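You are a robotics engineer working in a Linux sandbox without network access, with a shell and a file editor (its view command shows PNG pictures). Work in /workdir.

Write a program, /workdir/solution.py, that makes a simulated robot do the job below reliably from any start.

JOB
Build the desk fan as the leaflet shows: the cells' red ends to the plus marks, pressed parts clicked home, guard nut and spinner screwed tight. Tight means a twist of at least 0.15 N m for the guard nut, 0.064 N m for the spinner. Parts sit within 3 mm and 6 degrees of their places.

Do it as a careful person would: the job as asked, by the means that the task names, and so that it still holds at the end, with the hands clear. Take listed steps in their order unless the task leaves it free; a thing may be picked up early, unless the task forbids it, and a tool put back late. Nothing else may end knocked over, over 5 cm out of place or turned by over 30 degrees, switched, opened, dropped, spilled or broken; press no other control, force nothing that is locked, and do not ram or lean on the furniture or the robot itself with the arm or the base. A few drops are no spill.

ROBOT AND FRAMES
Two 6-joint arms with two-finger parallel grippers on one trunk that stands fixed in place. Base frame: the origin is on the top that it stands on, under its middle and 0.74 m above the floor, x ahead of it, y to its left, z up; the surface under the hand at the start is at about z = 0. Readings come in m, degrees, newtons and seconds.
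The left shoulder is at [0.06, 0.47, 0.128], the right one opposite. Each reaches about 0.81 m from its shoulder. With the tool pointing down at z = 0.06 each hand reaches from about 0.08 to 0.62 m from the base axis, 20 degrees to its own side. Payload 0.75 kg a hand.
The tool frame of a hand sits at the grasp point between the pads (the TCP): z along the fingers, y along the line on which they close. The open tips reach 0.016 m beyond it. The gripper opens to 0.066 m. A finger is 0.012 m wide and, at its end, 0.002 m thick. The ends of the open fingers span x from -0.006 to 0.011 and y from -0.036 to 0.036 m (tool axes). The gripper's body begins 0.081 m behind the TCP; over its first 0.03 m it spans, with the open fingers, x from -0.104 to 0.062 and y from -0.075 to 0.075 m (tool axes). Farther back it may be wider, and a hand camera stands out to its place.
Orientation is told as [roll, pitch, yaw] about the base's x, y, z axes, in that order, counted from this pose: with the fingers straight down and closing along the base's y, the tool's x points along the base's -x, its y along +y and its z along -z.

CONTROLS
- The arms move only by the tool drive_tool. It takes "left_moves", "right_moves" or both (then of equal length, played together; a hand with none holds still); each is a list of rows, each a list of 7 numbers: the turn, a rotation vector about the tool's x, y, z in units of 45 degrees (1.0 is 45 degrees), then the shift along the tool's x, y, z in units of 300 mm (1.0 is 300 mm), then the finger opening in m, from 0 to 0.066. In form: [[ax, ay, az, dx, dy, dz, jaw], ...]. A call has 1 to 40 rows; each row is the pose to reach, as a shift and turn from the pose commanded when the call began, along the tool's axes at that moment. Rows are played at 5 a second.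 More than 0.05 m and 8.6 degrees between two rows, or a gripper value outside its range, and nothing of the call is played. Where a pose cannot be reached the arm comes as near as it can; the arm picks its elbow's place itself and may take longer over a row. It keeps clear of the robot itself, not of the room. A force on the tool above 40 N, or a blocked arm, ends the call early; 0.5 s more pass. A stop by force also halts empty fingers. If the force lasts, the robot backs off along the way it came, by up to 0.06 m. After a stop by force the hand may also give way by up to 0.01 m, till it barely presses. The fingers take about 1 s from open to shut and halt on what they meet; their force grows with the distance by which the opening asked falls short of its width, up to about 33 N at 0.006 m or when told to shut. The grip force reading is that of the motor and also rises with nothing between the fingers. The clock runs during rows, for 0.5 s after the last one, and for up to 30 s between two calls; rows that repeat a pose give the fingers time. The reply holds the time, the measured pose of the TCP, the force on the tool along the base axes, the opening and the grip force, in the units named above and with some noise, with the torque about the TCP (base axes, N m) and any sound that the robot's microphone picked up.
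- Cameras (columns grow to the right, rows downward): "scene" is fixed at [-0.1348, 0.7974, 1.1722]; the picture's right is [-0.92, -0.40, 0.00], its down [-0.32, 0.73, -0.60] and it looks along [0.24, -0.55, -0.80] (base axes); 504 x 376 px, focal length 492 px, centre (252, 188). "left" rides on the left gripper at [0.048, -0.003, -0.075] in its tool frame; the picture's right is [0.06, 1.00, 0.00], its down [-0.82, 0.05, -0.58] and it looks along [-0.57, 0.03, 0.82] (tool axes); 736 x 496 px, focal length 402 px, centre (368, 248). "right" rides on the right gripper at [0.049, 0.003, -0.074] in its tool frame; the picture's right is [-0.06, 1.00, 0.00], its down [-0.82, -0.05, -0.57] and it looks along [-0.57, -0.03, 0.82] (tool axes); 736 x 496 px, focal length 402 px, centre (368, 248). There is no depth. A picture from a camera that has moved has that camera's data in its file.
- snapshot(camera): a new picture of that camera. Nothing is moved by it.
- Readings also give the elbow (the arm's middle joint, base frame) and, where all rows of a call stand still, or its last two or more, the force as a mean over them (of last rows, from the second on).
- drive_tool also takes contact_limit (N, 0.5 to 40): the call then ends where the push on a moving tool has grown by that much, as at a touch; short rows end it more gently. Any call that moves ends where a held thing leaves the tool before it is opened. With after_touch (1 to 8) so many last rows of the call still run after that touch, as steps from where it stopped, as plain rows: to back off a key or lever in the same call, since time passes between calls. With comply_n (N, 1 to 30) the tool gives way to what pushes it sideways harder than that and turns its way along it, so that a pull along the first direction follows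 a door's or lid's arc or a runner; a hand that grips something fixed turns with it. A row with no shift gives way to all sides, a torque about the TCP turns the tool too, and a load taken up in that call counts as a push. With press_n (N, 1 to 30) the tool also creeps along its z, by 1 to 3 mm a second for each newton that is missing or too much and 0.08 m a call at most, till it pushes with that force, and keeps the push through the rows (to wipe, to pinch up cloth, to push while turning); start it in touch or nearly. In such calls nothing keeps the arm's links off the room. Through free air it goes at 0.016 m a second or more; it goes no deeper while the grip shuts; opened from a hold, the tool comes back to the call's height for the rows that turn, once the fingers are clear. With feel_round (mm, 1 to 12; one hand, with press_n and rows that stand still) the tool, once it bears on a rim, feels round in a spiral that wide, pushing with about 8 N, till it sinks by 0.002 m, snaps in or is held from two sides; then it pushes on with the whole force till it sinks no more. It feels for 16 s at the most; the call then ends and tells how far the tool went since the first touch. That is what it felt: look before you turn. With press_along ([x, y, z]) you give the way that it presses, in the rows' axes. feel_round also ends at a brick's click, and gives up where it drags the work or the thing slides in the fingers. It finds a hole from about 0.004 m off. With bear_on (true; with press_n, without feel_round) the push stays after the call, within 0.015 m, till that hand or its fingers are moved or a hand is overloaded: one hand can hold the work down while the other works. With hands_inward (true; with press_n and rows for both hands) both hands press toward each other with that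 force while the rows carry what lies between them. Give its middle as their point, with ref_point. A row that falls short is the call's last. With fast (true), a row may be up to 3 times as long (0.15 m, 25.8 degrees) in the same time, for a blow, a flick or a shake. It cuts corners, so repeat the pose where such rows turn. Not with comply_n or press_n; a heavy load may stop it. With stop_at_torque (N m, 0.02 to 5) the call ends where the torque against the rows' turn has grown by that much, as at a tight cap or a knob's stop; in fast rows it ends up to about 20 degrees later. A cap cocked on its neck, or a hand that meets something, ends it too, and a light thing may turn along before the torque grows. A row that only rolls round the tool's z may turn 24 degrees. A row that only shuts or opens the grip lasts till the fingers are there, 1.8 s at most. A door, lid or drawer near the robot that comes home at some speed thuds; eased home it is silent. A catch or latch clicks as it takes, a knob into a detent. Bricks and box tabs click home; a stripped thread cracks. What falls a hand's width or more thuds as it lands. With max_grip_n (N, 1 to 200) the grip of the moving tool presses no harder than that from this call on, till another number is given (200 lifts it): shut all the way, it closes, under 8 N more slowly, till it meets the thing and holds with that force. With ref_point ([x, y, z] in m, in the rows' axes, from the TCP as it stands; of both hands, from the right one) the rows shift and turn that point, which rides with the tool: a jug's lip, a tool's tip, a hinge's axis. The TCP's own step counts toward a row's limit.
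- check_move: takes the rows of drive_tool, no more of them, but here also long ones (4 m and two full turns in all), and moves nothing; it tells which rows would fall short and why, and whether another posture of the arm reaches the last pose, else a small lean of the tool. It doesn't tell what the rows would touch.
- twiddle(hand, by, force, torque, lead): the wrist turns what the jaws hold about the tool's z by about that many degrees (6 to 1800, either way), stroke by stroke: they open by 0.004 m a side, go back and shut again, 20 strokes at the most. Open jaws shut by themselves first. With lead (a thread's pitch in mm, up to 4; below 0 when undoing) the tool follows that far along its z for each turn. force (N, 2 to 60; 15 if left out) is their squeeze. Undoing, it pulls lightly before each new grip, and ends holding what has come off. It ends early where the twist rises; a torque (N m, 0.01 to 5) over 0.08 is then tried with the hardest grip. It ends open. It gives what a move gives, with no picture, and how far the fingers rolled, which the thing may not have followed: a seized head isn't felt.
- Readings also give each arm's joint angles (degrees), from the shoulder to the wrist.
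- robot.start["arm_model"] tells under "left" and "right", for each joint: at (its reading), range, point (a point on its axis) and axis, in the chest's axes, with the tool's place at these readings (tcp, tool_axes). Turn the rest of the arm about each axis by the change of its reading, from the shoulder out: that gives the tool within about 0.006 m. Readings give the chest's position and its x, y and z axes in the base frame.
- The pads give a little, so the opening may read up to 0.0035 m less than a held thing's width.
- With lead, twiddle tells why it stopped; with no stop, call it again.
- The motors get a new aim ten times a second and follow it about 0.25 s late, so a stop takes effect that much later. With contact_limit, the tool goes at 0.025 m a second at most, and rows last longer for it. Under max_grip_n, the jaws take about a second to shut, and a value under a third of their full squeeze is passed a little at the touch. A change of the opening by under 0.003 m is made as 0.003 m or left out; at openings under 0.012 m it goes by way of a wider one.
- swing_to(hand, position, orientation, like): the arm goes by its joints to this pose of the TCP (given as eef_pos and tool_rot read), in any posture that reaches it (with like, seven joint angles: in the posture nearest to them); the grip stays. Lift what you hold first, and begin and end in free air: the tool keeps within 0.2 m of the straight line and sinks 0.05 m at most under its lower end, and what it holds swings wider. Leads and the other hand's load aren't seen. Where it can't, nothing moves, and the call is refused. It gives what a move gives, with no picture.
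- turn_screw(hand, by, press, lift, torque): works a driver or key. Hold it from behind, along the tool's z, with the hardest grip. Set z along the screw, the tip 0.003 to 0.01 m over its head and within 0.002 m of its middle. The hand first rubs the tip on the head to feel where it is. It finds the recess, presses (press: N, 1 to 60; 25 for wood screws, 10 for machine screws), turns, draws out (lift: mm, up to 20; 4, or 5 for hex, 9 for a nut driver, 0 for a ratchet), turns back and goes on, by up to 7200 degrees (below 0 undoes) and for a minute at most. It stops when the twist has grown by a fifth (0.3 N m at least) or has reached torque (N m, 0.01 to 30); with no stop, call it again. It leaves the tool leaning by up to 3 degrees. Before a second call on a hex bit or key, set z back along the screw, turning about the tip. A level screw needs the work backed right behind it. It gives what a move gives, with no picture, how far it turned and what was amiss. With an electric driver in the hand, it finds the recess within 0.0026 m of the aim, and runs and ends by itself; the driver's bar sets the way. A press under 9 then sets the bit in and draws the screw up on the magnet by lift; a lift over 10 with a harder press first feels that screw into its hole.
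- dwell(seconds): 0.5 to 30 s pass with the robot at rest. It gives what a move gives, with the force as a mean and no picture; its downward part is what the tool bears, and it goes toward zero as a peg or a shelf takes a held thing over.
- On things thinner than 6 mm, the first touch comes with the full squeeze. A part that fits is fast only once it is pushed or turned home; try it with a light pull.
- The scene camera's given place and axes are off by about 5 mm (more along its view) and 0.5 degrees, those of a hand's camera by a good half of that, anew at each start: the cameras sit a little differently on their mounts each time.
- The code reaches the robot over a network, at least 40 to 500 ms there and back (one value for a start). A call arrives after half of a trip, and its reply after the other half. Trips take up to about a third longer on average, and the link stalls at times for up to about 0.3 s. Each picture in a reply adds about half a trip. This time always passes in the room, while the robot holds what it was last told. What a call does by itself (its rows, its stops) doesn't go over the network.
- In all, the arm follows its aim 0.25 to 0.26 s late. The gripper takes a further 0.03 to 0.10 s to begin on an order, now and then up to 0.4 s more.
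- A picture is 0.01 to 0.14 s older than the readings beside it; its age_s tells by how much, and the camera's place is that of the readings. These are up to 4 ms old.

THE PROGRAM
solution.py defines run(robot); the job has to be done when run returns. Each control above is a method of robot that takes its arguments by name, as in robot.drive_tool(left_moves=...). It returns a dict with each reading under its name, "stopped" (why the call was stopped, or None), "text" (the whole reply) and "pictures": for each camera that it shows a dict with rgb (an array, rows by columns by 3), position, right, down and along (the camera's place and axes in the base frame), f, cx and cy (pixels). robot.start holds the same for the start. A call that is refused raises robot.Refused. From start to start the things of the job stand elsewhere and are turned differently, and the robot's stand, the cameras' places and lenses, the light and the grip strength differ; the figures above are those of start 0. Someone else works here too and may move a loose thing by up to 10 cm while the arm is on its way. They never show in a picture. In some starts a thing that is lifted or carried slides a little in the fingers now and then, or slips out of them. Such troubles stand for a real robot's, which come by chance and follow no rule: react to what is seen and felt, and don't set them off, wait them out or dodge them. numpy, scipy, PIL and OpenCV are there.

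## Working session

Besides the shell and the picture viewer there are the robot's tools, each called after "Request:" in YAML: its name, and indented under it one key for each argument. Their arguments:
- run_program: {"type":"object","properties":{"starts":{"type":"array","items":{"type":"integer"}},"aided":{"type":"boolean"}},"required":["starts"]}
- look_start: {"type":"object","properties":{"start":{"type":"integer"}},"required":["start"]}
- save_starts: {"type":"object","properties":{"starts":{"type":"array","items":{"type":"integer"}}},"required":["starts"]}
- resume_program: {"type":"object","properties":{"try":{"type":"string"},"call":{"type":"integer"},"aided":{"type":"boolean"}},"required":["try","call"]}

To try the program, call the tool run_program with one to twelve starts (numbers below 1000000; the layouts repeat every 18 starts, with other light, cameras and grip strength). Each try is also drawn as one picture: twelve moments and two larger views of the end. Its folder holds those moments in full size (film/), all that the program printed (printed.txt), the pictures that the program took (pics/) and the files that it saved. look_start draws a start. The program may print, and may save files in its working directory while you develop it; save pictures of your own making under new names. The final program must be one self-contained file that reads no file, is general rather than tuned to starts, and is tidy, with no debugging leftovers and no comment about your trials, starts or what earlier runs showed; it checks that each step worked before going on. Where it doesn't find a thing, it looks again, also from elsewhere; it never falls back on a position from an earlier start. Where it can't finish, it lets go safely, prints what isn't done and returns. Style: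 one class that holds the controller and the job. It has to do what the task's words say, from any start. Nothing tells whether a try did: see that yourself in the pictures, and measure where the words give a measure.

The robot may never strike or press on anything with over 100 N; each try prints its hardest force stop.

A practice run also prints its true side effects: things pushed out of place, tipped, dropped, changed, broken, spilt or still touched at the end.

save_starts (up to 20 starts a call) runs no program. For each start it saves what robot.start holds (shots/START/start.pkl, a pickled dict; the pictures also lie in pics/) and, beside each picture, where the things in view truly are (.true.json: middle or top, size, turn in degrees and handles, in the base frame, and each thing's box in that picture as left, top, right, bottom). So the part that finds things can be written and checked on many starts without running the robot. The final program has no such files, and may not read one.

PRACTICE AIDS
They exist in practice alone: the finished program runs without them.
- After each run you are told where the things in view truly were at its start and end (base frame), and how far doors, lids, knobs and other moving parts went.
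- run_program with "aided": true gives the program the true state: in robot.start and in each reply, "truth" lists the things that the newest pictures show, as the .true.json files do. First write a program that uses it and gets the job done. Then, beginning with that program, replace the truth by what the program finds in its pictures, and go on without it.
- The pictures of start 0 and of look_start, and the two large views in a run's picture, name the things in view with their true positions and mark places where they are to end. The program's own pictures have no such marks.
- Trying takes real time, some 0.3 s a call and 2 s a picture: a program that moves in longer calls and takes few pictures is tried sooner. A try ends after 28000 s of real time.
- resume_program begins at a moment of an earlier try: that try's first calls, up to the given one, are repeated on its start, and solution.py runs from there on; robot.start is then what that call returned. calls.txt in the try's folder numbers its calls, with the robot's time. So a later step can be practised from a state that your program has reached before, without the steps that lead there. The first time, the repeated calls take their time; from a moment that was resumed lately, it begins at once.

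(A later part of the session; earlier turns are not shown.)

```bash
cd /workdir; cat src/10_geometry.py src/20_solids.py src/30_parts.py
```

```text
"""Builds the desk fan with two arms, guided by the hand cameras.

Lengths are in mm and angles in degrees, unless a name says otherwise. A pose is a 4 x 4 matrix.
"""
from types import SimpleNamespace

import cv2
import numpy as np
from scipy.spatial import ConvexHull
from scipy.spatial.transform import Rotation

# ---------------------------------------------------------------- poses

UP = np.array([0.0, 0.0, 1.0])


def pose(rot=None, at=(0, 0, 0)):
    out = np.eye(4)
    if rot is not None:
        out[:3, :3] = rot
    out[:3, 3] = at
    return out


def shift(x=0.0, y=0.0, z=0.0):
    return pose(at=(x, y, z))


def spin(vector):
    """The turn given by a rotation vector."""
    return pose(cv2.Rodrigues(np.radians(np.asarray(vector, float)))[0])


def rot_x(angle):
    return spin((angle, 0, 0))


def rot_y(angle):
    return spin((0, angle, 0))


def rot_z(angle):
    return spin((0, 0, angle))


def inverse(t):
    return pose(t[:3, :3].T, -t[:3, :3].T @ t[:3, 3])


def carry(t, points):
    return np.asarray(points, float) @ t[:3, :3].T + t[:3, 3]


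def turn_of(t):
    return np.degrees(Rotation.from_matrix(t[:3, :3]).as_rotvec())


def twist_of(t):
    """A pose as six numbers: its shift and its rotation vector."""
    return np.r_[t[:3, 3], turn_of(t)]


def from_twist(six):
    return pose(spin(six[3:])[:3, :3], six[:3])


def yaw_of(t):
    return np.degrees(np.arctan2(t[1, 0] - t[0, 1], t[0, 0] + t[1, 1]))


def bearing(vector):
    return np.degrees(np.arctan2(vector[1], vector[0]))


def tilt_of(t):
    return np.degrees(np.arccos(np.clip(t[2, 2], -1, 1)))


def wrap(angle, period=360.0):
    return (angle + period / 2) % period - period / 2


def unit(vectors):
    vectors = np.asarray(vectors, float)
    return vectors / np.maximum(np.linalg.norm(vectors, axis=-1, keepdims=True), 1e-9)


def ramp(value, zero, one):
    return np.clip((value - zero) / (one - zero), 0, 1)


def norm(vector):
    return float(np.linalg.norm(vector))


# ---------------------------------------------------------------- solids
# A shape holds what a camera can see of a thing (edge samples, limbs of round faces) and what
# hides other things (convex hulls, tubes). An edge sample is a row of: point, tangent, the normals
# of the two faces that meet there, 1 if it shows as a crease, and the colour.

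ANY, PALE, DARK, BLUE, RED, TEAL, ORANGE, MAT = range(8)
SAMPLE_STEP = 1.0


def shape(*pieces, edges=(), limbs=(), hulls=(), tubes=()):
    def stack(own, name, width):
        return np.vstack([np.reshape(own, (-1, width))] + [getattr(p, name) for p in pieces])
    return SimpleNamespace(edges=stack(edges, "edges", 14), limbs=stack(limbs, "limbs", 7),
                           tubes=stack(tubes, "tubes", 6),
                           hulls=list(hulls) + [h for p in pieces for h in p.hulls])


def placed(piece, t):
    """The piece at another pose. Round faces and tubes only stand a pose that keeps z."""
    edges, limbs, tubes = piece.edges.copy(), piece.limbs.copy(), piece.tubes.copy()
    edges[:, :3] = carry(t, edges[:, :3])
    edges[:, 3:12] = (edges[:, 3:12].reshape(-1, 3) @ t[:3, :3].T).reshape(-1, 9)
    for rows, heights in ((limbs, [3, 5]), (tubes, [4, 5])):
        rows[:, :2] = rows[:, :2] @ t[:2, :2].T + t[:2, 3]
        rows[:, heights] += t[2, 3]
    return shape(edges=edges, limbs=limbs, tubes=tubes, hulls=[h @ inverse(t) for h in piece.hulls])


def repeated(piece, count):
    return shape(*[placed(piece, rot_z(360 * k / count)) for k in range(count)])


def line(start, end, normal_a=UP, normal_b=UP, colour=PALE, crease=True):
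    start, end = np.array(start, float), np.array(end, float)
    count = max(1, int(norm(end - start) / SAMPLE_STEP))
    along = (np.arange(count)[:, None] + 0.5) / count
    rest = np.r_[unit(end - start), unit(normal_a), unit(normal_b), crease, colour]
    return shape(edges=np.c_[start + along * (end - start), np.tile(rest, (count, 1))])


def rectangle(x0, x1, y0, y1, z):
    return [(x0, y0, z), (x1, y0, z), (x1, y1, z), (x0, y1, z)]


def outline(corners, colour=ANY):
    """The border of a flat mark that faces up."""
    return shape(*[line(a, b, colour=colour) for a, b in zip(corners, corners[1:] + corners[:1])])


def opening(x0, x1, y0, y1, z, slope=90.0, above=0.0):
    """The rim of a rectangular hole whose walls fall at `slope` below it and at `above` over it."""
    corners = np.array(rectangle(x0, x1, y0, y1, z), float)
    sides = []
    for a, b in zip(corners, np.roll(corners, -1, 0)):
        inward = np.cross(UP, unit(b - a))
        upper, lower = (UP * np.cos(s) + inward * np.sin(s) for s in np.radians([above, slope]))
        sides.append(line(a, b, upper, lower))
    return shape(*sides)


def solid(points, colour=PALE, seen=True, hides=True):
    """The convex hull of the points."""
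    hull = ConvexHull(np.array(points, float))
    sides = []
    for face, (corners, others) in enumerate(zip(hull.simplices, hull.neighbors)):
        for k, other in enumerate(others):
            a, b = hull.equations[face, :3], hull.equations[other, :3]
            if seen and other > face and a @ b < 0.9999:
                sides.append(line(*hull.points[np.delete(corners, k)], a, b, colour, a @ b < 0.88))
    planes = np.unique(np.round(hull.equations, 4), axis=0)
    return shape(*sides, hulls=[planes] if hides else [])


def box(x0, x1, y0, y1, z0, z1, **look):
    return solid(rectangle(x0, x1, y0, y1, z0) + rectangle(x0, x1, y0, y1, z1), **look)


def lathe(profile, colour=PALE, hides=True):
    """A body of revolution about z. The (radius, z) profile runs up its outside."""
    profile = np.array(profile, float)
    steps = unit(np.diff(profile, axis=0))
    normals = np.c_[steps[:, 1], -steps[:, 0]]
    rings, limbs, tubes = [], [], []
    for (radius, z), a, b in zip(profile[1:-1], normals[:-1], normals[1:]):
        angle = np.linspace(0, 2 * np.pi, max(8, int(2 * np.pi * radius / SAMPLE_STEP)), endpoint=False)
        c, s, one = np.cos(angle), np.sin(angle), np.ones_like(angle)
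        rings.append(np.c_[radius * c, radius * s, z * one, -s, c, 0 * one, a[0] * c, a[0] * s, a[1] * one,
                           b[0] * c, b[0] * s, b[1] * one, (a @ b < 0.88) * one, colour * one])
    bore = profile[:, 0].min()
    for low, high, normal in zip(profile[:-1], profile[1:], normals):
        if normal[0] > 0.3:
            limbs.append([0, 0, *low, *high, colour])
            if hides:
                tubes.append([0, 0, bore, min(low[0], high[0]), low[1], high[1]])
    return shape(edges=np.vstack(rings), limbs=limbs, tubes=tubes)


def limb_samples(limbs, eye):
    """Edge samples along the lines where the round faces turn away from the eye."""
    rows = [np.zeros((0, 14))]
    for x, y, r0, z0, r1, z1, colour in limbs:
        length = np.hypot(r1 - r0, z1 - z0)
        outward, upward = (z1 - z0) / length, (r0 - r1) / length
        cosine = (r0 - upward * (eye[2] - z0) / outward) / max(np.hypot(eye[0] - x, eye[1] - y), 1e-6)
        if abs(cosine) >= 1 or length < SAMPLE_STEP:
            continue
        along = ((np.arange(int(length / SAMPLE_STEP)) + 0.5) / int(length / SAMPLE_STEP))[:, None]
        for sign in (-1, 1):
            angle = np.arctan2(eye[1] - y, eye[0] - x) + sign * np.arccos(cosine)
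            radial = np.array([np.cos(angle), np.sin(angle), 0])
            low, high = (x, y, z0) + r0 * radial, (x, y, z1) + r1 * radial
            normal, toward = outward * radial + upward * UP, 0.01 * unit(eye - low)
            rest = np.r_[unit(high - low), normal + toward, normal - toward, 0, colour]
            rows.append(np.c_[low + along * (high - low), np.tile(rest, (len(along), 1))])
    return np.vstack(rows)


def hidden(piece, points, eye, grow=-0.15):
    """Which of the points the piece, grown by a margin, hides from the eye."""
    rays = eye - points
    covered = np.zeros(len(points), bool)
    for planes in piece.hulls:
        start = points @ planes[:, :3].T + planes[:, 3] - grow
        rate = rays @ planes[:, :3].T
        cross = -start / np.where(np.abs(rate) < 1e-9, 1e-9, rate)
        enter = np.where(rate <= -1e-9, cross, 0).max(1)
        leave = np.where(rate > -1e-9, cross, 1).min(1)
        covered |= np.maximum(enter, 0) < np.minimum(leave, 1)
    rise = np.where(np.abs(rays[:, 2]) < 1e-9, 1e-9, rays[:, 2])
    flat = np.maximum((rays[:, :2] ** 2).sum(1), 1e-9)
    for x, y, inner, outer, z0, z1 in piece.tubes:
        ends = np.clip(np.sort([(z0 - grow - points[:, 2]) / rise, (z1 + grow - points[:, 2]) / rise], 0), 0, 1)
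        start = points[:, :2] - (x, y)
        nearest = np.clip(-(start * rays[:, :2]).sum(1) / flat, *ends)
        first, last, least = (np.hypot(*(start + t[:, None] * rays[:, :2]).T) for t in (*ends, nearest))
        covered |= (ends[0] < ends[1]) & (least < outer + grow) & (np.maximum(first, last) > inner - grow)
    return covered


# ---------------------------------------------------------------- the kit
# Each part's frame has its origin under its middle and z up, as it stands on the mat and in the fan.

def rounded(half_x, half_y, corner, z):
    return [(sx * (half_x - corner + corner * np.cos(a)), sy * (half_y - corner + corner * np.sin(a)), z)
            for sx in (1, -1) for sy in (1, -1) for a in np.linspace(0, np.pi / 2, 6)]


def trimmed(piece, keep):
    """The piece with only those edge samples for which keep(x, y, z) holds."""
    piece.edges = piece.edges[keep(*piece.edges[:, :3].T)]
    return piece


def post(*steps, colour=PALE, base=0.0):
    """Round steps of (radius, top), one upon the other."""
    profile = [(0, base)]
    for radius, top in steps:
        profile += [(radius, profile[-1][1]), (radius, top)]
    return lathe(profile + [(0, profile[-1][1])], colour)


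def ring(inner, outer, z0, z1, colour=PALE):
    return lathe([(inner, z0 + 1), (inner, z0), (outer, z0), (outer, z1), (inner, z1), (inner, z0 + 1)], colour)


def puck(radius, height, chamfer, colour):
    return lathe([(0, 0), (radius, 0), (radius, height - chamfer), (radius - chamfer, height), (0, height)], colour)


def foot_shape():
    plate = solid(rounded(62, 68, 10.3, 0.5) + rounded(62, 68, 10.3, 18), hides=False)
    walls = [box(*b, 0, 18, seen=False) for b in
             ((-62, -37.8, -58, 58), (37.8, 62, -58, 58), (-52, 52, -68, -57.3), (-52, 52, -2.6, 68))]
    marks = [outline(rectangle(x0, x1, y - half, y + half, 7.1))
             for y in (-43.45, -16.45) for x0, x1, half in ((2.6, 21.3, 6.9), (-17.9, -6.9, 1.05))]
    socket = shape(box(-16.2, 16.2, -12.2, 12.2, 18, 31.9, hides=False), opening(-11.2, 11.2, -7.2, 7.2, 30.4, 90, 50),
                   repeated(shape(box(11.2, 16.2, -12.2, 12.2, 18, 31, seen=False),
                                  box(-16.2, 16.2, 7.2, 12.2, 18, 31, seen=False)), 2))
    return shape(plate, *walls, opening(-37.8, 37.8, -57.3, -2.6, 18), *marks, placed(socket, shift(0, 33)),
                 placed(post((2.8, 27), base=18, colour=ANY), shift(48, 54)))


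def cell_shape():
    def barrel(x0, x1, colour):
        angles = np.linspace(0, 2 * np.pi, 28, endpoint=False)
        return solid([(x, 9.1 * np.cos(a), 9.1 + 9.1 * np.sin(a)) for x in (x0, x1) for a in angles], colour)
    red = barrel(23.5, 32, RED)
    red.edges[red.edges[:, 0] < 23.51, 13] = ANY
    return shape(trimmed(barrel(-32.5, 23.5, BLUE), lambda x, y, z: x < 23.49), red)


def yoke_shape():
    prongs = [trimmed(box(26.7, 34.6, *sorted((4.2 * s, 10.8 * s)), 44, 57), lambda x, y, z: z > 44.01) for s in (1, -1)]
    arm = trimmed(box(26.7, 34.6, -10.8, 10.8, 20, 44),
                  lambda x, y, z: ((z < 43.99) | (np.abs(y) < 4.2)) & ((z > 20.01) | (x < 26.71)))
    bar = trimmed(box(-34.6, 34.6, -10.8, 10.8, 13.3, 20), lambda x, y, z: (z < 19.99) | (np.abs(x) < 26.7))
    return shape(box(-10.9, 10.9, -6.8, 6.8, 0, 13.3), bar, repeated(shape(arm, *prongs), 2))


def pod_shape():
    return shape(lathe([(0, 0), (23.5, 0), (26, 6.4), (26, 41), (25, 42), (0, 42)]),
                 repeated(box(25.5, 37, -4, 4, 17.5, 26), 2), box(-11, 11, -14, 14, 42, 45),
                 post((10.7, 56.5), base=45), post((2.5, 87.5), base=56.5, colour=ANY))


def back_guard_shape():
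    ear = shape(trimmed(box(65.5, 85, -9, 9, 27.8, 32), lambda x, y, z: x > 66),
                placed(post((3.3, 37), (2.5, 44.5), base=32), shift(77)))
    return shape(ring(62.8, 66, 16, 32), lathe([(15, 0), (26.7, 0), (26.7, 3), (15, 3)]),
                 opening(-11.25, 11.25, -14.25, 14.25, 3), repeated(ear, 2))


def front_guard_shape():
    return shape(ring(62.9, 66, 0, 12), post((18.9, 35.5), (4.7, 41), base=24.3),
                 repeated(placed(ring(3.8, 8.5, 0, 4), shift(77)), 2))


def propeller_shape():
    return shape(lathe([(2.7, 19), (2.7, 0), (13.5, 0), (13.5, 20), (2.7, 20), (2.7, 1)], TEAL))


def block(half_x, half_y, top, corner=0.0, at=(0, 0)):
    """A bound of something, for keeping clear of it: an upright prism with round corners."""
    return [*at, half_x, half_y, corner, top]


def disc(radius, top, at=(0, 0)):
    return block(radius, radius, top, radius, at)


def grip(width, z, yaw=0.0, at=(0, 0), centred=False):
    """A way to hold a part: how wide it is there, and where the middle of the finger tips lies."""
    tips = shift(*at, z) @ rot_z(yaw) @ DOWN
    return SimpleNamespace(width=width, tips=tips @ shift(PAD_X if centred else 0))


def grips(width, z, yaws, **more):
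    return [grip(width, z, yaw, **more) for yaw in yaws]


def kind(piece, colour, blocks, period, holds, seats=(), entry=0.0, push=0.0):
    """What is known of a kind of part.

    period: the turn after which it looks the same (0 if round); seats: its poses in the foot's frame;
    entry: how far over its seat it first meets the fan; push: the force in N that takes it home."""
    return SimpleNamespace(shape=piece, colour=colour, blocks=np.array(blocks, float), period=period, grips=holds,
                           seats=seats, entry=entry, push=push, height=max(b[5] for b in blocks))


DOWN = np.diag([-1.0, 1.0, -1.0, 1.0])
PAD_X, TIP_Z = 3.0, 17.0
ALL_ROUND = range(0, 360, 20)
AXIS = shift(0, 33)
KIT = {
    "foot": kind(foot_shape(), PALE, [block(62, 68, 18, 10), block(17, 13, 34, at=(0, 33)), disc(4, 28, (48, 54))], 360,
                 grips(24.4, 21, (0, 180), at=(0, 33))),
    "cell": kind(cell_shape(), BLUE, [block(33, 9.2, 18)], 360, grips(18.2, 7, (0, 180)),
                 [shift(0, -43.45, 8), shift(0, -16.45, 8)], 10, 20),
    "lid": kind(box(-40, 40, -29.5, 29.5, 6, 19), PALE, [block(40, 29.5, 19)], 180, grips(59, 10, (0, 180)),
                [shift(0, -30, 12)], 7, 20),
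    "knob": kind(puck(11, 14, 1, DARK), DARK, [disc(11, 14)], 0, grips(22, 6, ALL_ROUND),
                 [shift(48, 54, 18.5)], 10, 20),
    "yoke": kind(yoke_shape(), PALE, [block(35, 11, 59)], 180, grips(21.6, 15, (0, 180)),
                 [AXIS @ shift(z=18)], 16, 20),
    "pod": kind(pod_shape(), PALE, [disc(26, 45), block(37, 4, 27), disc(11, 88)], 180, grips(52, 28, (0, 180)),
                [AXIS @ shift(z=45)], 15, 20),
    "back guard": kind(back_guard_shape(), PALE, [disc(66, 32), block(85, 9, 45)], 180,
                       [grip(3.2, 20, yaw, (0, y)) for yaw in (0, 180) for y in (-64.4, 64.4)],
                       [AXIS @ shift(z=87)], 15, 0),
    "nut": kind(ring(11, 19, 0, 11), PALE, [disc(19, 11)], 0, grips(38, 4, ALL_ROUND, centred=True),
                [AXIS @ shift(z=90)], 12, 0),
    "propeller": kind(propeller_shape(), TEAL, [disc(58, 20)], 120, grips(27, 15, range(0, 360, 60)),
                      [AXIS @ shift(z=103)], 31, 0),
    "spinner": kind(puck(11, 16, 1, PALE), PALE, [disc(11, 16)], 0, grips(22, 6, ALL_ROUND, centred=True),
                    [AXIS @ shift(z=123)], 11, 0),
    "front guard": kind(front_guard_shape(), PALE, [disc(66, 30), disc(19, 42), block(86, 9, 5)], 180,
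                        grips(37.8, 30, ALL_ROUND), [AXIS @ shift(z=119)], 14, 0),
    "clip": kind(puck(7.5, 14, 1, ORANGE), ORANGE, [disc(7.5, 14)], 0, grips(15, 6, ALL_ROUND),
                 [AXIS @ shift(77, 0, 123), AXIS @ shift(-77, 0, 123)], 10, 15),
    "cap": kind(puck(19, 10, 1, TEAL), TEAL, [disc(19, 10)], 0, grips(38, 3.5, ALL_ROUND),
                [AXIS @ shift(z=154.5)], 7, 15),
}
```

```bash
cd /workdir; cat src/40_vision.py src/50_arm.py
```

```text
# ---------------------------------------------------------------- pictures
# A view is a picture with its lens and the pose of its camera (x right, y down, z along).
# A body is a shape with a pose; `free` says whether a fit may move it.

def body(piece, t, free=True, seen=True, grow=-0.15):
    return SimpleNamespace(shape=piece, pose=t, free=free, seen=seen, grow=grow)


def make_view(picture):
    axes = np.column_stack([picture["right"], picture["down"], picture["along"]])
    camera = pose(Rotation.from_matrix(axes).as_matrix(), 1000 * np.asarray(picture["position"]))
    image = cv2.GaussianBlur(np.asarray(picture["rgb"], np.float32), (0, 0), 0.6)
    return SimpleNamespace(image=image, focal=picture["f"], pose=camera, read=camera.copy(), free=True, mask=None,
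                           centre=np.array([picture["cx"], picture["cy"]]) - 0.5, responses={})


def colour_scores(rgb):
    """How well each colour class, along a new last axis, suits the pixels: 0 to 1."""
    r, g, b = (np.log(rgb[..., k] + 12.0) for k in range(3))
    top = rgb.max(-1)
    green = np.minimum(g - r, 1.6 * (g - b) + 0.04)
    spread = np.maximum(np.maximum(r, g), b) - np.minimum(np.minimum(r, g), b)
    plain = ramp(spread, 0.42, 0.25) * ramp(green, 0.22, 0.10)
    return np.stack([np.ones_like(top),
                     plain * ramp(top, 35, 60),
                     plain * ramp(top, 150, 100),
                     ramp(b - g, 0.15, 0.3) * ramp(b - r, 0.25, 0.45),
                     ramp(r - g, 0.4, 0.65) * ramp(g - b, 0.4, 0.25),
                     ramp(b - r, 0.2, 0.4) * ramp(np.abs(b - g - 0.03), 0.22, 0.12),
                     ramp(r - g, 0.12, 0.3) * ramp(g - b, 0.2, 0.4),
                     ramp(green, 0.10, 0.22)], -1)


def project(view, points):
    local = carry(inverse(view.pose), points)
    return view.focal * local[..., :2] / np.maximum(local[..., 2:], 1.0) + view.centre


def cast(view, pixels, z=0.0):
    """Where the rays through the pixels meet the level z."""
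    pixels = np.asarray(pixels, float)
    rays = np.concatenate([(pixels - view.centre) / view.focal, np.ones_like(pixels[..., :1])], -1)
    rays = rays @ view.pose[:3, :3].T
    return view.pose[:3, 3] + rays * ((z - view.pose[2, 3]) / np.minimum(rays[..., 2:], -0.05))


def visible_edges(view, item, others, most=500, border=3):
    """The body's edge samples that the view should show, with where they lie in the picture."""
    to_camera = inverse(view.pose) @ item.pose
    eye = inverse(to_camera)[:3, 3]
    rows = np.vstack([item.shape.edges, limb_samples(item.shape.limbs, eye)])
    sight = unit(eye - rows[:, :3])
    facing = np.c_[(rows[:, 6:9] * sight).sum(1), (rows[:, 9:12] * sight).sum(1)]
    contour = (facing[:, 0] > 0) != (facing[:, 1] > 0)
    local = carry(to_camera, rows[:, :3])
    pixels = view.focal * local[:, :2] / np.maximum(local[:, 2:], 1.0) + view.centre
    size = np.array(view.image.shape[1::-1])
    keep = contour | ((facing.min(1) > 0.08) & (rows[:, 12] > 0))
    keep &= (local[:, 2] > 15) & (pixels > border).all(1) & (pixels < size - 1 - border).all(1)
    keep &= np.abs((rows[:, 3:6] * sight).sum(1)) < 0.96
    index = np.flatnonzero(keep)
    if view.mask is not None and border >= 0:
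        index = index[view.mask[pixels[index, 1].astype(int), pixels[index, 0].astype(int)] == 0]
    if len(index) > 2 * most:
        index = index[np.linspace(0, len(index) - 1, 2 * most).astype(int)]
    index = index[~hidden(item.shape, rows[index, :3] + 0.3 * sight[index], eye)]
    for other in others:
        if other is not item and len(index):
            to_other = inverse(other.pose) @ item.pose
            points = carry(to_other, rows[index, :3] + 0.3 * sight[index])
            index = index[~hidden(other.shape, points, carry(to_other, eye), other.grow)]
    if len(index) > most:
        index = index[np.linspace(0, len(index) - 1, most).astype(int)]
    rows, local = rows[index], local[index]
    across = np.cross(local, rows[:, 3:6] @ to_camera[:3, :3].T)
    outward = ((rows[:, 6:9] + rows[:, 9:12]) @ to_camera[:3, :3].T * across).sum(1)
    normals = unit(across[:, :2]) * np.where(outward < 0, -1, 1)[:, None]
    return SimpleNamespace(points=rows[:, :3], pixels=pixels[index], normals=normals, contour=contour[index],
                           colours=rows[:, 13].astype(int), index=index)


def edge_candidates(view, samples, reach, best=4):
    """For each sample the steps in colour near it: their offsets along its normal and their worth."""
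    step = 0.5 if reach <= 6 else 1.0
    side = int(round(2 / step))
    offsets = np.arange(-reach - 3, reach + 3.01, step)
    tangents = samples.normals[:, ::-1] * (1, -1)
    grid = (samples.pixels[:, None] + offsets[:, None] * samples.normals[:, None]).astype(np.float32)
    strip = sum(cv2.remap(view.image, grid + (k * tangents[:, None]).astype(np.float32), None, cv2.INTER_LINEAR,
                          borderMode=cv2.BORDER_REPLICATE) for k in (-2, -1, 0, 1, 2)) / 5
    gap = int(round(1 / step))
    before, after = np.roll(strip, gap, 1), np.roll(strip, -gap, 1)
    slope = np.linalg.norm(after - before, axis=2)
    strength = slope / np.sqrt((before + after).mean(2) / 200 + 0.25)
    left, right = np.roll(slope, 1, 1), np.roll(slope, -1, 1)
    peak = (slope > left) & (slope >= right) & (np.abs(offsets) <= reach)
    fine = offsets + step * 0.5 * (left - right) / np.minimum(left + right - 2 * slope, -1e-6)
    suits = np.take_along_axis(colour_scores(strip), samples.colours[:, None, None], 2)[..., 0]
    inside, outside = np.roll(suits, side, 1), np.roll(suits, -side, 1)
    plain = (samples.colours == ANY)[:, None]
    fitting = np.where(samples.contour[:, None] & ~plain, inside * (1 - 0.5 * outside), 0.6 * inside * outside)
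    worth = peak * fitting * ramp(strength, 4, 10) * (0.3 + 0.7 * ramp(strength, 8, 45))
    order = np.argsort(-worth, axis=1)[:, :best]
    return np.take_along_axis(np.where(peak, fine, 0), order, 1), np.take_along_axis(worth, order, 1)


def measure(view, item, others, reach, most=500):
    samples = visible_edges(view, item, others, most)
    if len(samples.points) < 4:
        return None
    offsets, samples.worth = edge_candidates(view, samples, reach)
    samples.targets = (samples.pixels * samples.normals).sum(1)[:, None] + offsets
    samples.view, samples.body = view, item
    return samples


def misfit(samples, blur):
    """Each sample's distance in pixels to the edge it most likely belongs to, and its weight."""
    pixels = project(samples.view, carry(samples.body.pose, samples.points))
    gaps = samples.targets - (pixels * samples.normals).sum(1)[:, None]
    likely = samples.worth * np.exp(-0.5 * (gaps / blur) ** 2)
    sharp = likely ** 2
    return (sharp * gaps).sum(1) / (sharp.sum(1) + 1e-12), likely.max(1) / (likely.max(1) + 0.25)


def sensitivities(samples):
    """How the samples move in the picture with small twists of their body and of the camera."""
    view = samples.view
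    to_camera = inverse(view.pose) @ samples.body.pose
    local = carry(to_camera, samples.points)
    depth = local[:, 2:]
    pull = view.focal / depth * np.c_[samples.normals, -(samples.normals * local[:, :2]).sum(1) / depth[:, 0]]
    own = pull @ to_camera[:3, :3]
    return (np.c_[own, np.radians(np.cross(samples.points, own))],
            -np.c_[pull, np.radians(np.cross(local, pull))])


def tie(first, second, expected, sigmas, about=None):
    """A belief that `second`, seen from `first` (None: the base), has the expected pose.

    The six sigmas hold in the frame `about`, which is given in the axes of `second`."""
    return SimpleNamespace(first=first, second=second, expected=expected, sigmas=np.asarray(sigmas, float),
                           about=np.eye(4) if about is None else about)


def adjoint(t):
    """Carries a small twist from the frame t to the frame in which t is given."""
    rot = t[:3, :3]
    return np.block([[rot, np.radians(np.cross(t[:3, 3], rot.T).T)], [np.zeros((3, 3)), rot]])


def fit(pairs, ties, others=(), reaches=(12, 6, 3), most=500):
    """Moves the free views and bodies until the edges of each (view, body) pair match the picture.

    Each pair's quality, the share of its samples that lie on an edge, comes back in a list."""
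    nodes = [n for pair in pairs for n in pair] + [n for t in ties for n in (t.first, t.second) if n is not None]
    free = list({id(n): n for n in nodes if n.free}.values())
    slot = {id(n): slice(6 * k, 6 * k + 6) for k, n in enumerate(free)}
    others = list({id(b): b for b in [b for _, b in pairs] + list(others)}.values())
    found = []
    for reach in reaches:
        found = [measure(view, item, others, reach, most) for view, item in pairs]
        for blur in np.maximum(reach * np.array([0.7, 0.55, 0.4, 0.3, 0.24, 0.2]), 0.6):
            matrix, vector = 1e-4 * np.eye(6 * len(free)), np.zeros(6 * len(free))
            terms = []
            for samples in filter(None, found):
                gaps, weights = misfit(samples, blur)
                scale = np.sqrt(weights) / (1.0 + 1.5 * blur)
                terms.append((gaps, scale, zip((samples.body, samples.view), sensitivities(samples))))
            for t in ties:
                between = (t.second.pose if t.first is None else inverse(t.first.pose) @ t.second.pose) @ t.about
                slopes = ((t.second, adjoint(inverse(t.about))), (t.first, -adjoint(inverse(between))))
                terms.append((-twist_of(inverse(t.expected @ t.about) @ between), 1 / t.sigmas, slopes))
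            for gaps, scale, slopes in terms:
                rows = np.zeros((len(gaps), len(vector)))
                for node, slope in slopes:
                    if id(node) in slot:
                        rows[:, slot[id(node)]] += slope * scale[:, None]
                matrix += rows.T @ rows
                vector += rows.T @ (gaps * scale)
            change = np.linalg.solve(matrix, vector)
            for node in free:
                node.pose = node.pose @ from_twist(change[slot[id(node)]])
    for node in free:
        node.doubt = np.linalg.inv(matrix)[slot[id(node)], slot[id(node)]]
    return [quality(samples) for samples in found]


def quality(samples):
    if samples is None:
        return SimpleNamespace(share=0.0, outline=0.0, count=0)
    weights = misfit(samples, 1.0)[1] > 0.3
    return SimpleNamespace(share=weights.mean(), count=len(weights),
                           outline=(weights & samples.contour).sum() / max(samples.contour.sum(), 1))


def edge_responses(view, colour, scale):
    """A coarse map, for each of 16 directions, of where that colour ends toward that direction."""
    if (colour, scale) not in view.responses:
        small = cv2.resize(view.image, None, fx=1 / scale, fy=1 / scale, interpolation=cv2.INTER_AREA)
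        level = colour_scores(small)[..., colour].astype(np.float32)
        if colour == PALE:
            level = level * (0.4 + 0.6 * small.mean(2) / 200)
        slopes = [cv2.Sobel(level, cv2.CV_32F, *order) / 4 for order in ((1, 0), (0, 1))]
        size, heading = np.hypot(*slopes), np.arctan2(-slopes[1], -slopes[0])
        size = ramp(size, 0.04, 0.35)
        if view.mask is not None:
            size = size * (cv2.resize(view.mask, small.shape[1::-1], interpolation=cv2.INTER_AREA) == 0)
        maps = [size * np.maximum(np.cos(heading - k * np.pi / 8), 0) ** 6 for k in range(16)]
        view.responses[colour, scale] = np.stack([
            cv2.GaussianBlur(cv2.dilate(m.astype(np.float32), np.ones((3, 3))), (0, 0), 0.8) for m in maps])
    return view.responses[colour, scale]


def best_shift(view, item, others, reach, scale=2, most=120):
    """The shift in pixels that lays the body's contours best on the picture, and how well."""
    samples = visible_edges(view, item, others, 4 * most)
    index = np.flatnonzero(samples.contour & (samples.colours != ANY))
    if len(index) < 12:
        return np.zeros(2), 0.0
    index = index[np.linspace(0, len(index) - 1, min(most, len(index))).astype(int)]
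    span = int(np.ceil(reach / scale))
    total = np.zeros((2 * span + 1, 2 * span + 1), np.float32)
    for k in index:
        heading = int(np.round(np.arctan2(*samples.normals[k, ::-1]) * 8 / np.pi)) % 16
        level = edge_responses(view, samples.colours[k], scale)[heading]
        x, y = ((samples.pixels[k] + 0.5) / scale).astype(int)
        x0, y0 = max(x - span, 0), max(y - span, 0)
        patch = level[y0:y + span + 1, x0:x + span + 1]
        total[y0 - y + span:, x0 - x + span:][:patch.shape[0], :patch.shape[1]] += patch
    row, column = np.unravel_index(total.argmax(), total.shape)
    return (np.array([column, row]) - span) * float(scale), float(total.max()) / len(index)


# ---------------------------------------------------------------- arms
# Joints: waist, shoulder, elbow, forearm roll, wrist pitch, wrist roll.

SHOULDERS = {"left": np.array([60.0, 470.0, 128.0]), "right": np.array([60.0, -470.0, 128.0])}
UPPER_ARM, FOREARM, WRIST, KINK = 305.85, 300.0, 199.8, 11.22
JOINT_RANGE = np.array([[-170, -98, 26, -70, 18, -165], [170, 66, 170, 70, 122, 165]])
STIFFNESS = np.array([43, 265, 227, 10.4, 37, 10.4])  # N m per radian
PLAY = np.array([[-0.2, -1.3, -0.55, -0.5, -0.25, -0.3], [0.2, 0.8, 0.25, 0.5, 0.35, 0.3]])
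STILL = np.array([0.015, 0.02, 0.03, 0.04, 0.04, 0.15])
WIDEST = 66.0

# Balls (x, y, z, radius) that fill a shut finger and the rest of the hand, in the tool's frame.
FINGER_BALLS = np.array([(-1, 1, 16, 1.2), (7, 1, 16, 1.2), (-2.5, 3, 9, 2.5), (7.5, 3, 9, 2.5), (-4, 5.5, -1, 4.5),
                         (8, 5.5, -1, 4.5), (-7, 9, -14, 6.5), (9, 9, -14, 6.5), (-10, 13, -31, 9.5),
                         (10, 13, -31, 9.5), (-12, 15, -55, 15), (17, 15, -55, 15)])
HAND_BALLS = np.array([(0, -55, -103, 24), (0, -20, -103, 24), (0, 20, -103, 24), (0, 55, -103, 24), (42, 0, -92, 24),
                       (42, 0, -125, 26), (-45, 0, -115, 30), (-80, 0, -118, 30), (0, 0, -145, 45), (0, 0, -200, 45)])


def joint_frames(hand, q):
    """For each joint a frame on its axis, and last the tool's frame."""
    frames = [shift(*SHOULDERS[hand]) @ rot_z(q[0])]
    for link in (rot_y(q[1] + KINK), shift(z=UPPER_ARM) @ rot_y(q[2] - KINK), shift(z=FOREARM) @ rot_z(q[3]),
                 rot_y(q[4]), rot_z(q[5]), shift(z=WRIST)):
        frames.append(frames[-1] @ link)
    return frames


def forward(hand, q):
    return joint_frames(hand, q)[-1]


def joint_twists(hand, q, frame):
    """How a frame that rides on the tool moves, in its own axes, per degree of each joint."""
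    return np.column_stack([adjoint(inverse(frame) @ at)[:, 3 + axis]
                            for at, axis in zip(joint_frames(hand, q), (2, 1, 1, 2, 1, 2))])


def solve(hand, tool):
    """The joints that give the tool this pose; a pose beyond reach gets a straight arm."""
    wrist = carry(tool, (0, 0, -WRIST)) - SHOULDERS[hand]
    bend = np.arccos(np.clip((wrist @ wrist - UPPER_ARM ** 2 - FOREARM ** 2) / (2 * UPPER_ARM * FOREARM), -1, 1))
    lift = (np.arctan2(np.hypot(*wrist[:2]), wrist[2])
            - np.arctan2(FOREARM * np.sin(bend), UPPER_ARM + FOREARM * np.cos(bend)))
    rest = inverse(rot_z(bearing(wrist)) @ rot_y(np.degrees(lift + bend))) @ tool
    return np.r_[bearing(wrist), np.degrees(lift) - KINK, np.degrees(bend) + KINK, bearing(rest[:2, 2]),
                 tilt_of(rest), bearing((-rest[2, 0], rest[2, 1]))]


def slack(hand, tool):
    """By how many degrees the nearest joint stays within its range; below zero the pose is out of reach."""
    q = solve(hand, tool)
    from_base = np.hypot(*(tool[:2, 3] - SHOULDERS[hand][:2]))
    return min((q - JOINT_RANGE[0]).min(), (JOINT_RANGE[1] - q).min(), (from_base - 125) / 3)


def straight(hand, start, end, count):
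    """Joints along the tool's straight way from one pose to another."""
    turn = turn_of(inverse(start) @ end)
    return [solve(hand, pose((start @ spin(k * turn))[:3, :3], start[:3, 3] + k * (end[:3, 3] - start[:3, 3])))
            for k in np.linspace(0, 1, count + 1)]


def paced(hand, path, speed):
    """The path's points for one row after the other: about `speed` mm apart, and easing in and out."""
    path = np.array(path)
    steps = np.abs(np.diff(path, axis=0))
    tools = [forward(hand, q) for q in path]
    moves = np.array([twist_of(inverse(a) @ b) for a, b in zip(tools, tools[1:])])
    cost = np.maximum(np.linalg.norm(moves[:, :3], axis=1) / speed,
                      np.maximum(np.linalg.norm(moves[:, 3:], axis=1), steps.max(1)) / 7.5)
    marks = np.r_[0, np.cumsum(cost + 1e-6)]
    count = int(np.ceil(marks[-1])) + (2 if marks[-1] > 2 else 0)
    rates = np.minimum(np.minimum(np.arange(1, count + 1), np.arange(count, 0, -1)) / 3, 1)
    return [np.array([np.interp(m, marks, joint) for joint in path.T]) for m in np.cumsum(rates) / rates.sum() * marks[-1]]


def hand_balls(gap):
    finger = FINGER_BALLS + (0, gap / 2, 0, 0)
    return np.vstack([finger, finger * (1, -1, 1, 1), HAND_BALLS])


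def finger_corners(gap, side, z):
    """The corners of a finger's cross-section at a place along the tool."""
    share = (TIP_Z - z) / 46
    return rectangle(PAD_X - 5 - 16.1 * share, PAD_X + 5 + 9.5 * share,
                     side * (gap / 2 + 4.5 * share), side * (gap / 2 + 1.8 + 19.8 * share), z)


def fingers_shape(gap):
    fingers = [solid(finger_corners(gap, s, TIP_Z) + finger_corners(gap, s, -29), DARK) for s in (1, -1)]
    both = trimmed(shape(*fingers), lambda x, y, z: z > -19)
    both.edges[:, 12] = 0
    return both


def finger_mask(view, tool, gap):
    """The pixels that the fingers hide."""
    mask = np.zeros(view.image.shape[:2], np.uint8)
    for s in (1, -1):
        root = [c for z in (-43, -70) for c in rectangle(-26, 32, s * (gap / 2 + 5), s * (gap / 2 + 27), z)]
        for corners in (finger_corners(gap, s, TIP_Z) + finger_corners(gap, s, -43), finger_corners(gap, s, -32) + root):
            pixels = np.clip(project(view, carry(tool, corners)), -5000, 5000)
            cv2.fillConvexPoly(mask, cv2.convexHull(np.round(pixels).astype(np.int32)), 1)
    return cv2.dilate(mask, np.ones((9, 9)))


def distances(blocks, t, points):
    """How far each point is from the nearest of the blocks, which stand at the pose t."""
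    local = carry(inverse(t), points)[:, None]
    beyond = np.abs(local[..., :2] - blocks[:, :2]) - blocks[:, 2:4] + blocks[:, 4:5]
    flat = np.linalg.norm(np.maximum(beyond, 0), axis=2) + np.minimum(beyond.max(2), 0) - blocks[:, 4]
    beyond = np.stack([flat, local[..., 2] - blocks[:, 5]], -1)
    return (np.linalg.norm(np.maximum(beyond, 0), axis=2) + np.minimum(beyond.max(2), 0)).min(1)


def rim_points(blocks, step=12.0):
    """Points round the outline of the blocks, at their base."""
    points = []
    for x, y, half_x, half_y, corner, _ in blocks:
        angles = np.linspace(0, 2 * np.pi, 4 * int(np.ceil(max(half_x, half_y) * 1.6 / step)), endpoint=False)
        outward = np.c_[np.cos(angles), np.sin(angles)]
        square = np.clip(outward * 1.42, -1, 1) * (half_x - corner, half_y - corner)
        points.append(np.c_[(x, y) + square + corner * outward, 0 * angles])
    return np.vstack(points)


# ---------------------------------------------------------------- calibration
# The joints read a little off and the cameras sit a little off. Both are constant, so they follow
# from sightings of things that stand still on the mat, and of the fingers.

OFFSET_SIGMAS = np.r_[1.5, 1.0, 1.0, 3.5, 3.5, 3.5, 4, 4, 4, 0.35, 0.35, 0.35]
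SIGHT_SIGMAS = np.array([0.35, 0.35, 0.35, 0.08, 0.08, 0.08])


def sighting(view, item, others, spot):
    """What the view tells of the body's pose as seen from the camera. `spot` stands for the body's place."""
    samples = measure(view, item, others, 2.5)
    gaps, weights = misfit(samples, 0.8)
    slopes = sensitivities(samples)[0] * np.sqrt(weights / 2.5)[:, None]
    known, pull = slopes.T @ slopes, slopes.T @ (gaps * np.sqrt(weights / 2.5))
    relative = inverse(view.pose) @ item.pose
    blur = SIGHT_SIGMAS * (0.2 if spot is None else 1) + (0, 0, 0.3 * relative[2, 3] / np.ptp(samples.pixels, axis=0).max(), 0, 0, 0)
    spread = adjoint(inverse(relative)) * blur
    soften = np.linalg.inv(np.eye(6) + known @ spread @ spread.T)
    return SimpleNamespace(arm=view.arm, joints=view.joints, relative=relative, known=soften @ known, pull=soften @ pull,
                           spot=spot)


def camera_of(arm, joints):
    return forward(arm.name, joints + arm.offsets[:6]) @ arm.mount @ from_twist(arm.offsets[6:])


def calibrate(arms, sightings):
    """Sets the arms' offsets and the spots' poses so that they explain the sightings."""
    spots = list({id(s.spot): s.spot for s in sightings if s.spot is not None}.values())
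    start = {id(node): 12 * k for k, node in enumerate(arms)}
    start.update({id(spot): 12 * len(arms) + 6 * k for k, spot in enumerate(spots)})
    size = 12 * len(arms) + 6 * len(spots)
    for tolerance in (3000, 300, 60, 20, 20):
        matrix, vector = np.zeros((size, size)), np.zeros(size)

        def add(index, slopes, known, pull):
            matrix[np.ix_(index, index)] += slopes.T @ known @ slopes
            vector[index] += slopes.T @ pull

        for arm in arms:
            add(start[id(arm)] + np.arange(12), np.eye(12), np.diag(OFFSET_SIGMAS ** -2), -arm.offsets / OFFSET_SIGMAS ** 2)
        for spot in spots:
            firm = np.array([100, 100, 0.3, 0.1, 0.1, 30]) ** -2.0
            upright = twist_of(inverse(spot.pose) @ shift(*spot.pose[:2, 3]) @ rot_z(yaw_of(spot.pose)))
            add(start[id(spot)] + np.arange(6), np.eye(6), np.diag(firm), firm * upright)
        for s in sightings:
            joints, camera = s.joints + s.arm.offsets[:6], camera_of(s.arm, s.joints)
            index = start[id(s.arm)] + np.arange(12)
            slopes = -np.c_[joint_twists(s.arm.name, joints, camera @ s.relative), adjoint(inverse(s.relative))]
            if s.spot is None:
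                where, slopes[:, :6] = forward(s.arm.name, joints), 0
            else:
                where, index, slopes = s.spot.pose, np.r_[index, start[id(s.spot)] + np.arange(6)], np.c_[slopes, np.eye(6)]
            miss = twist_of(inverse(camera @ s.relative) @ where)
            s.misfit = miss @ s.known @ miss
            trust = 1 / (1 + s.misfit / tolerance)
            add(index, slopes, trust * s.known, trust * (s.pull - s.known @ miss))
        doubt = np.linalg.inv(matrix)
        change = doubt @ vector
        for arm in arms:
            own = slice(start[id(arm)], start[id(arm)] + 12)
            arm.offsets, arm.doubt = arm.offsets + change[own], doubt[own, own]
        for spot in spots:
            spot.pose = spot.pose @ from_twist(change[start[id(spot)]:][:6])
```

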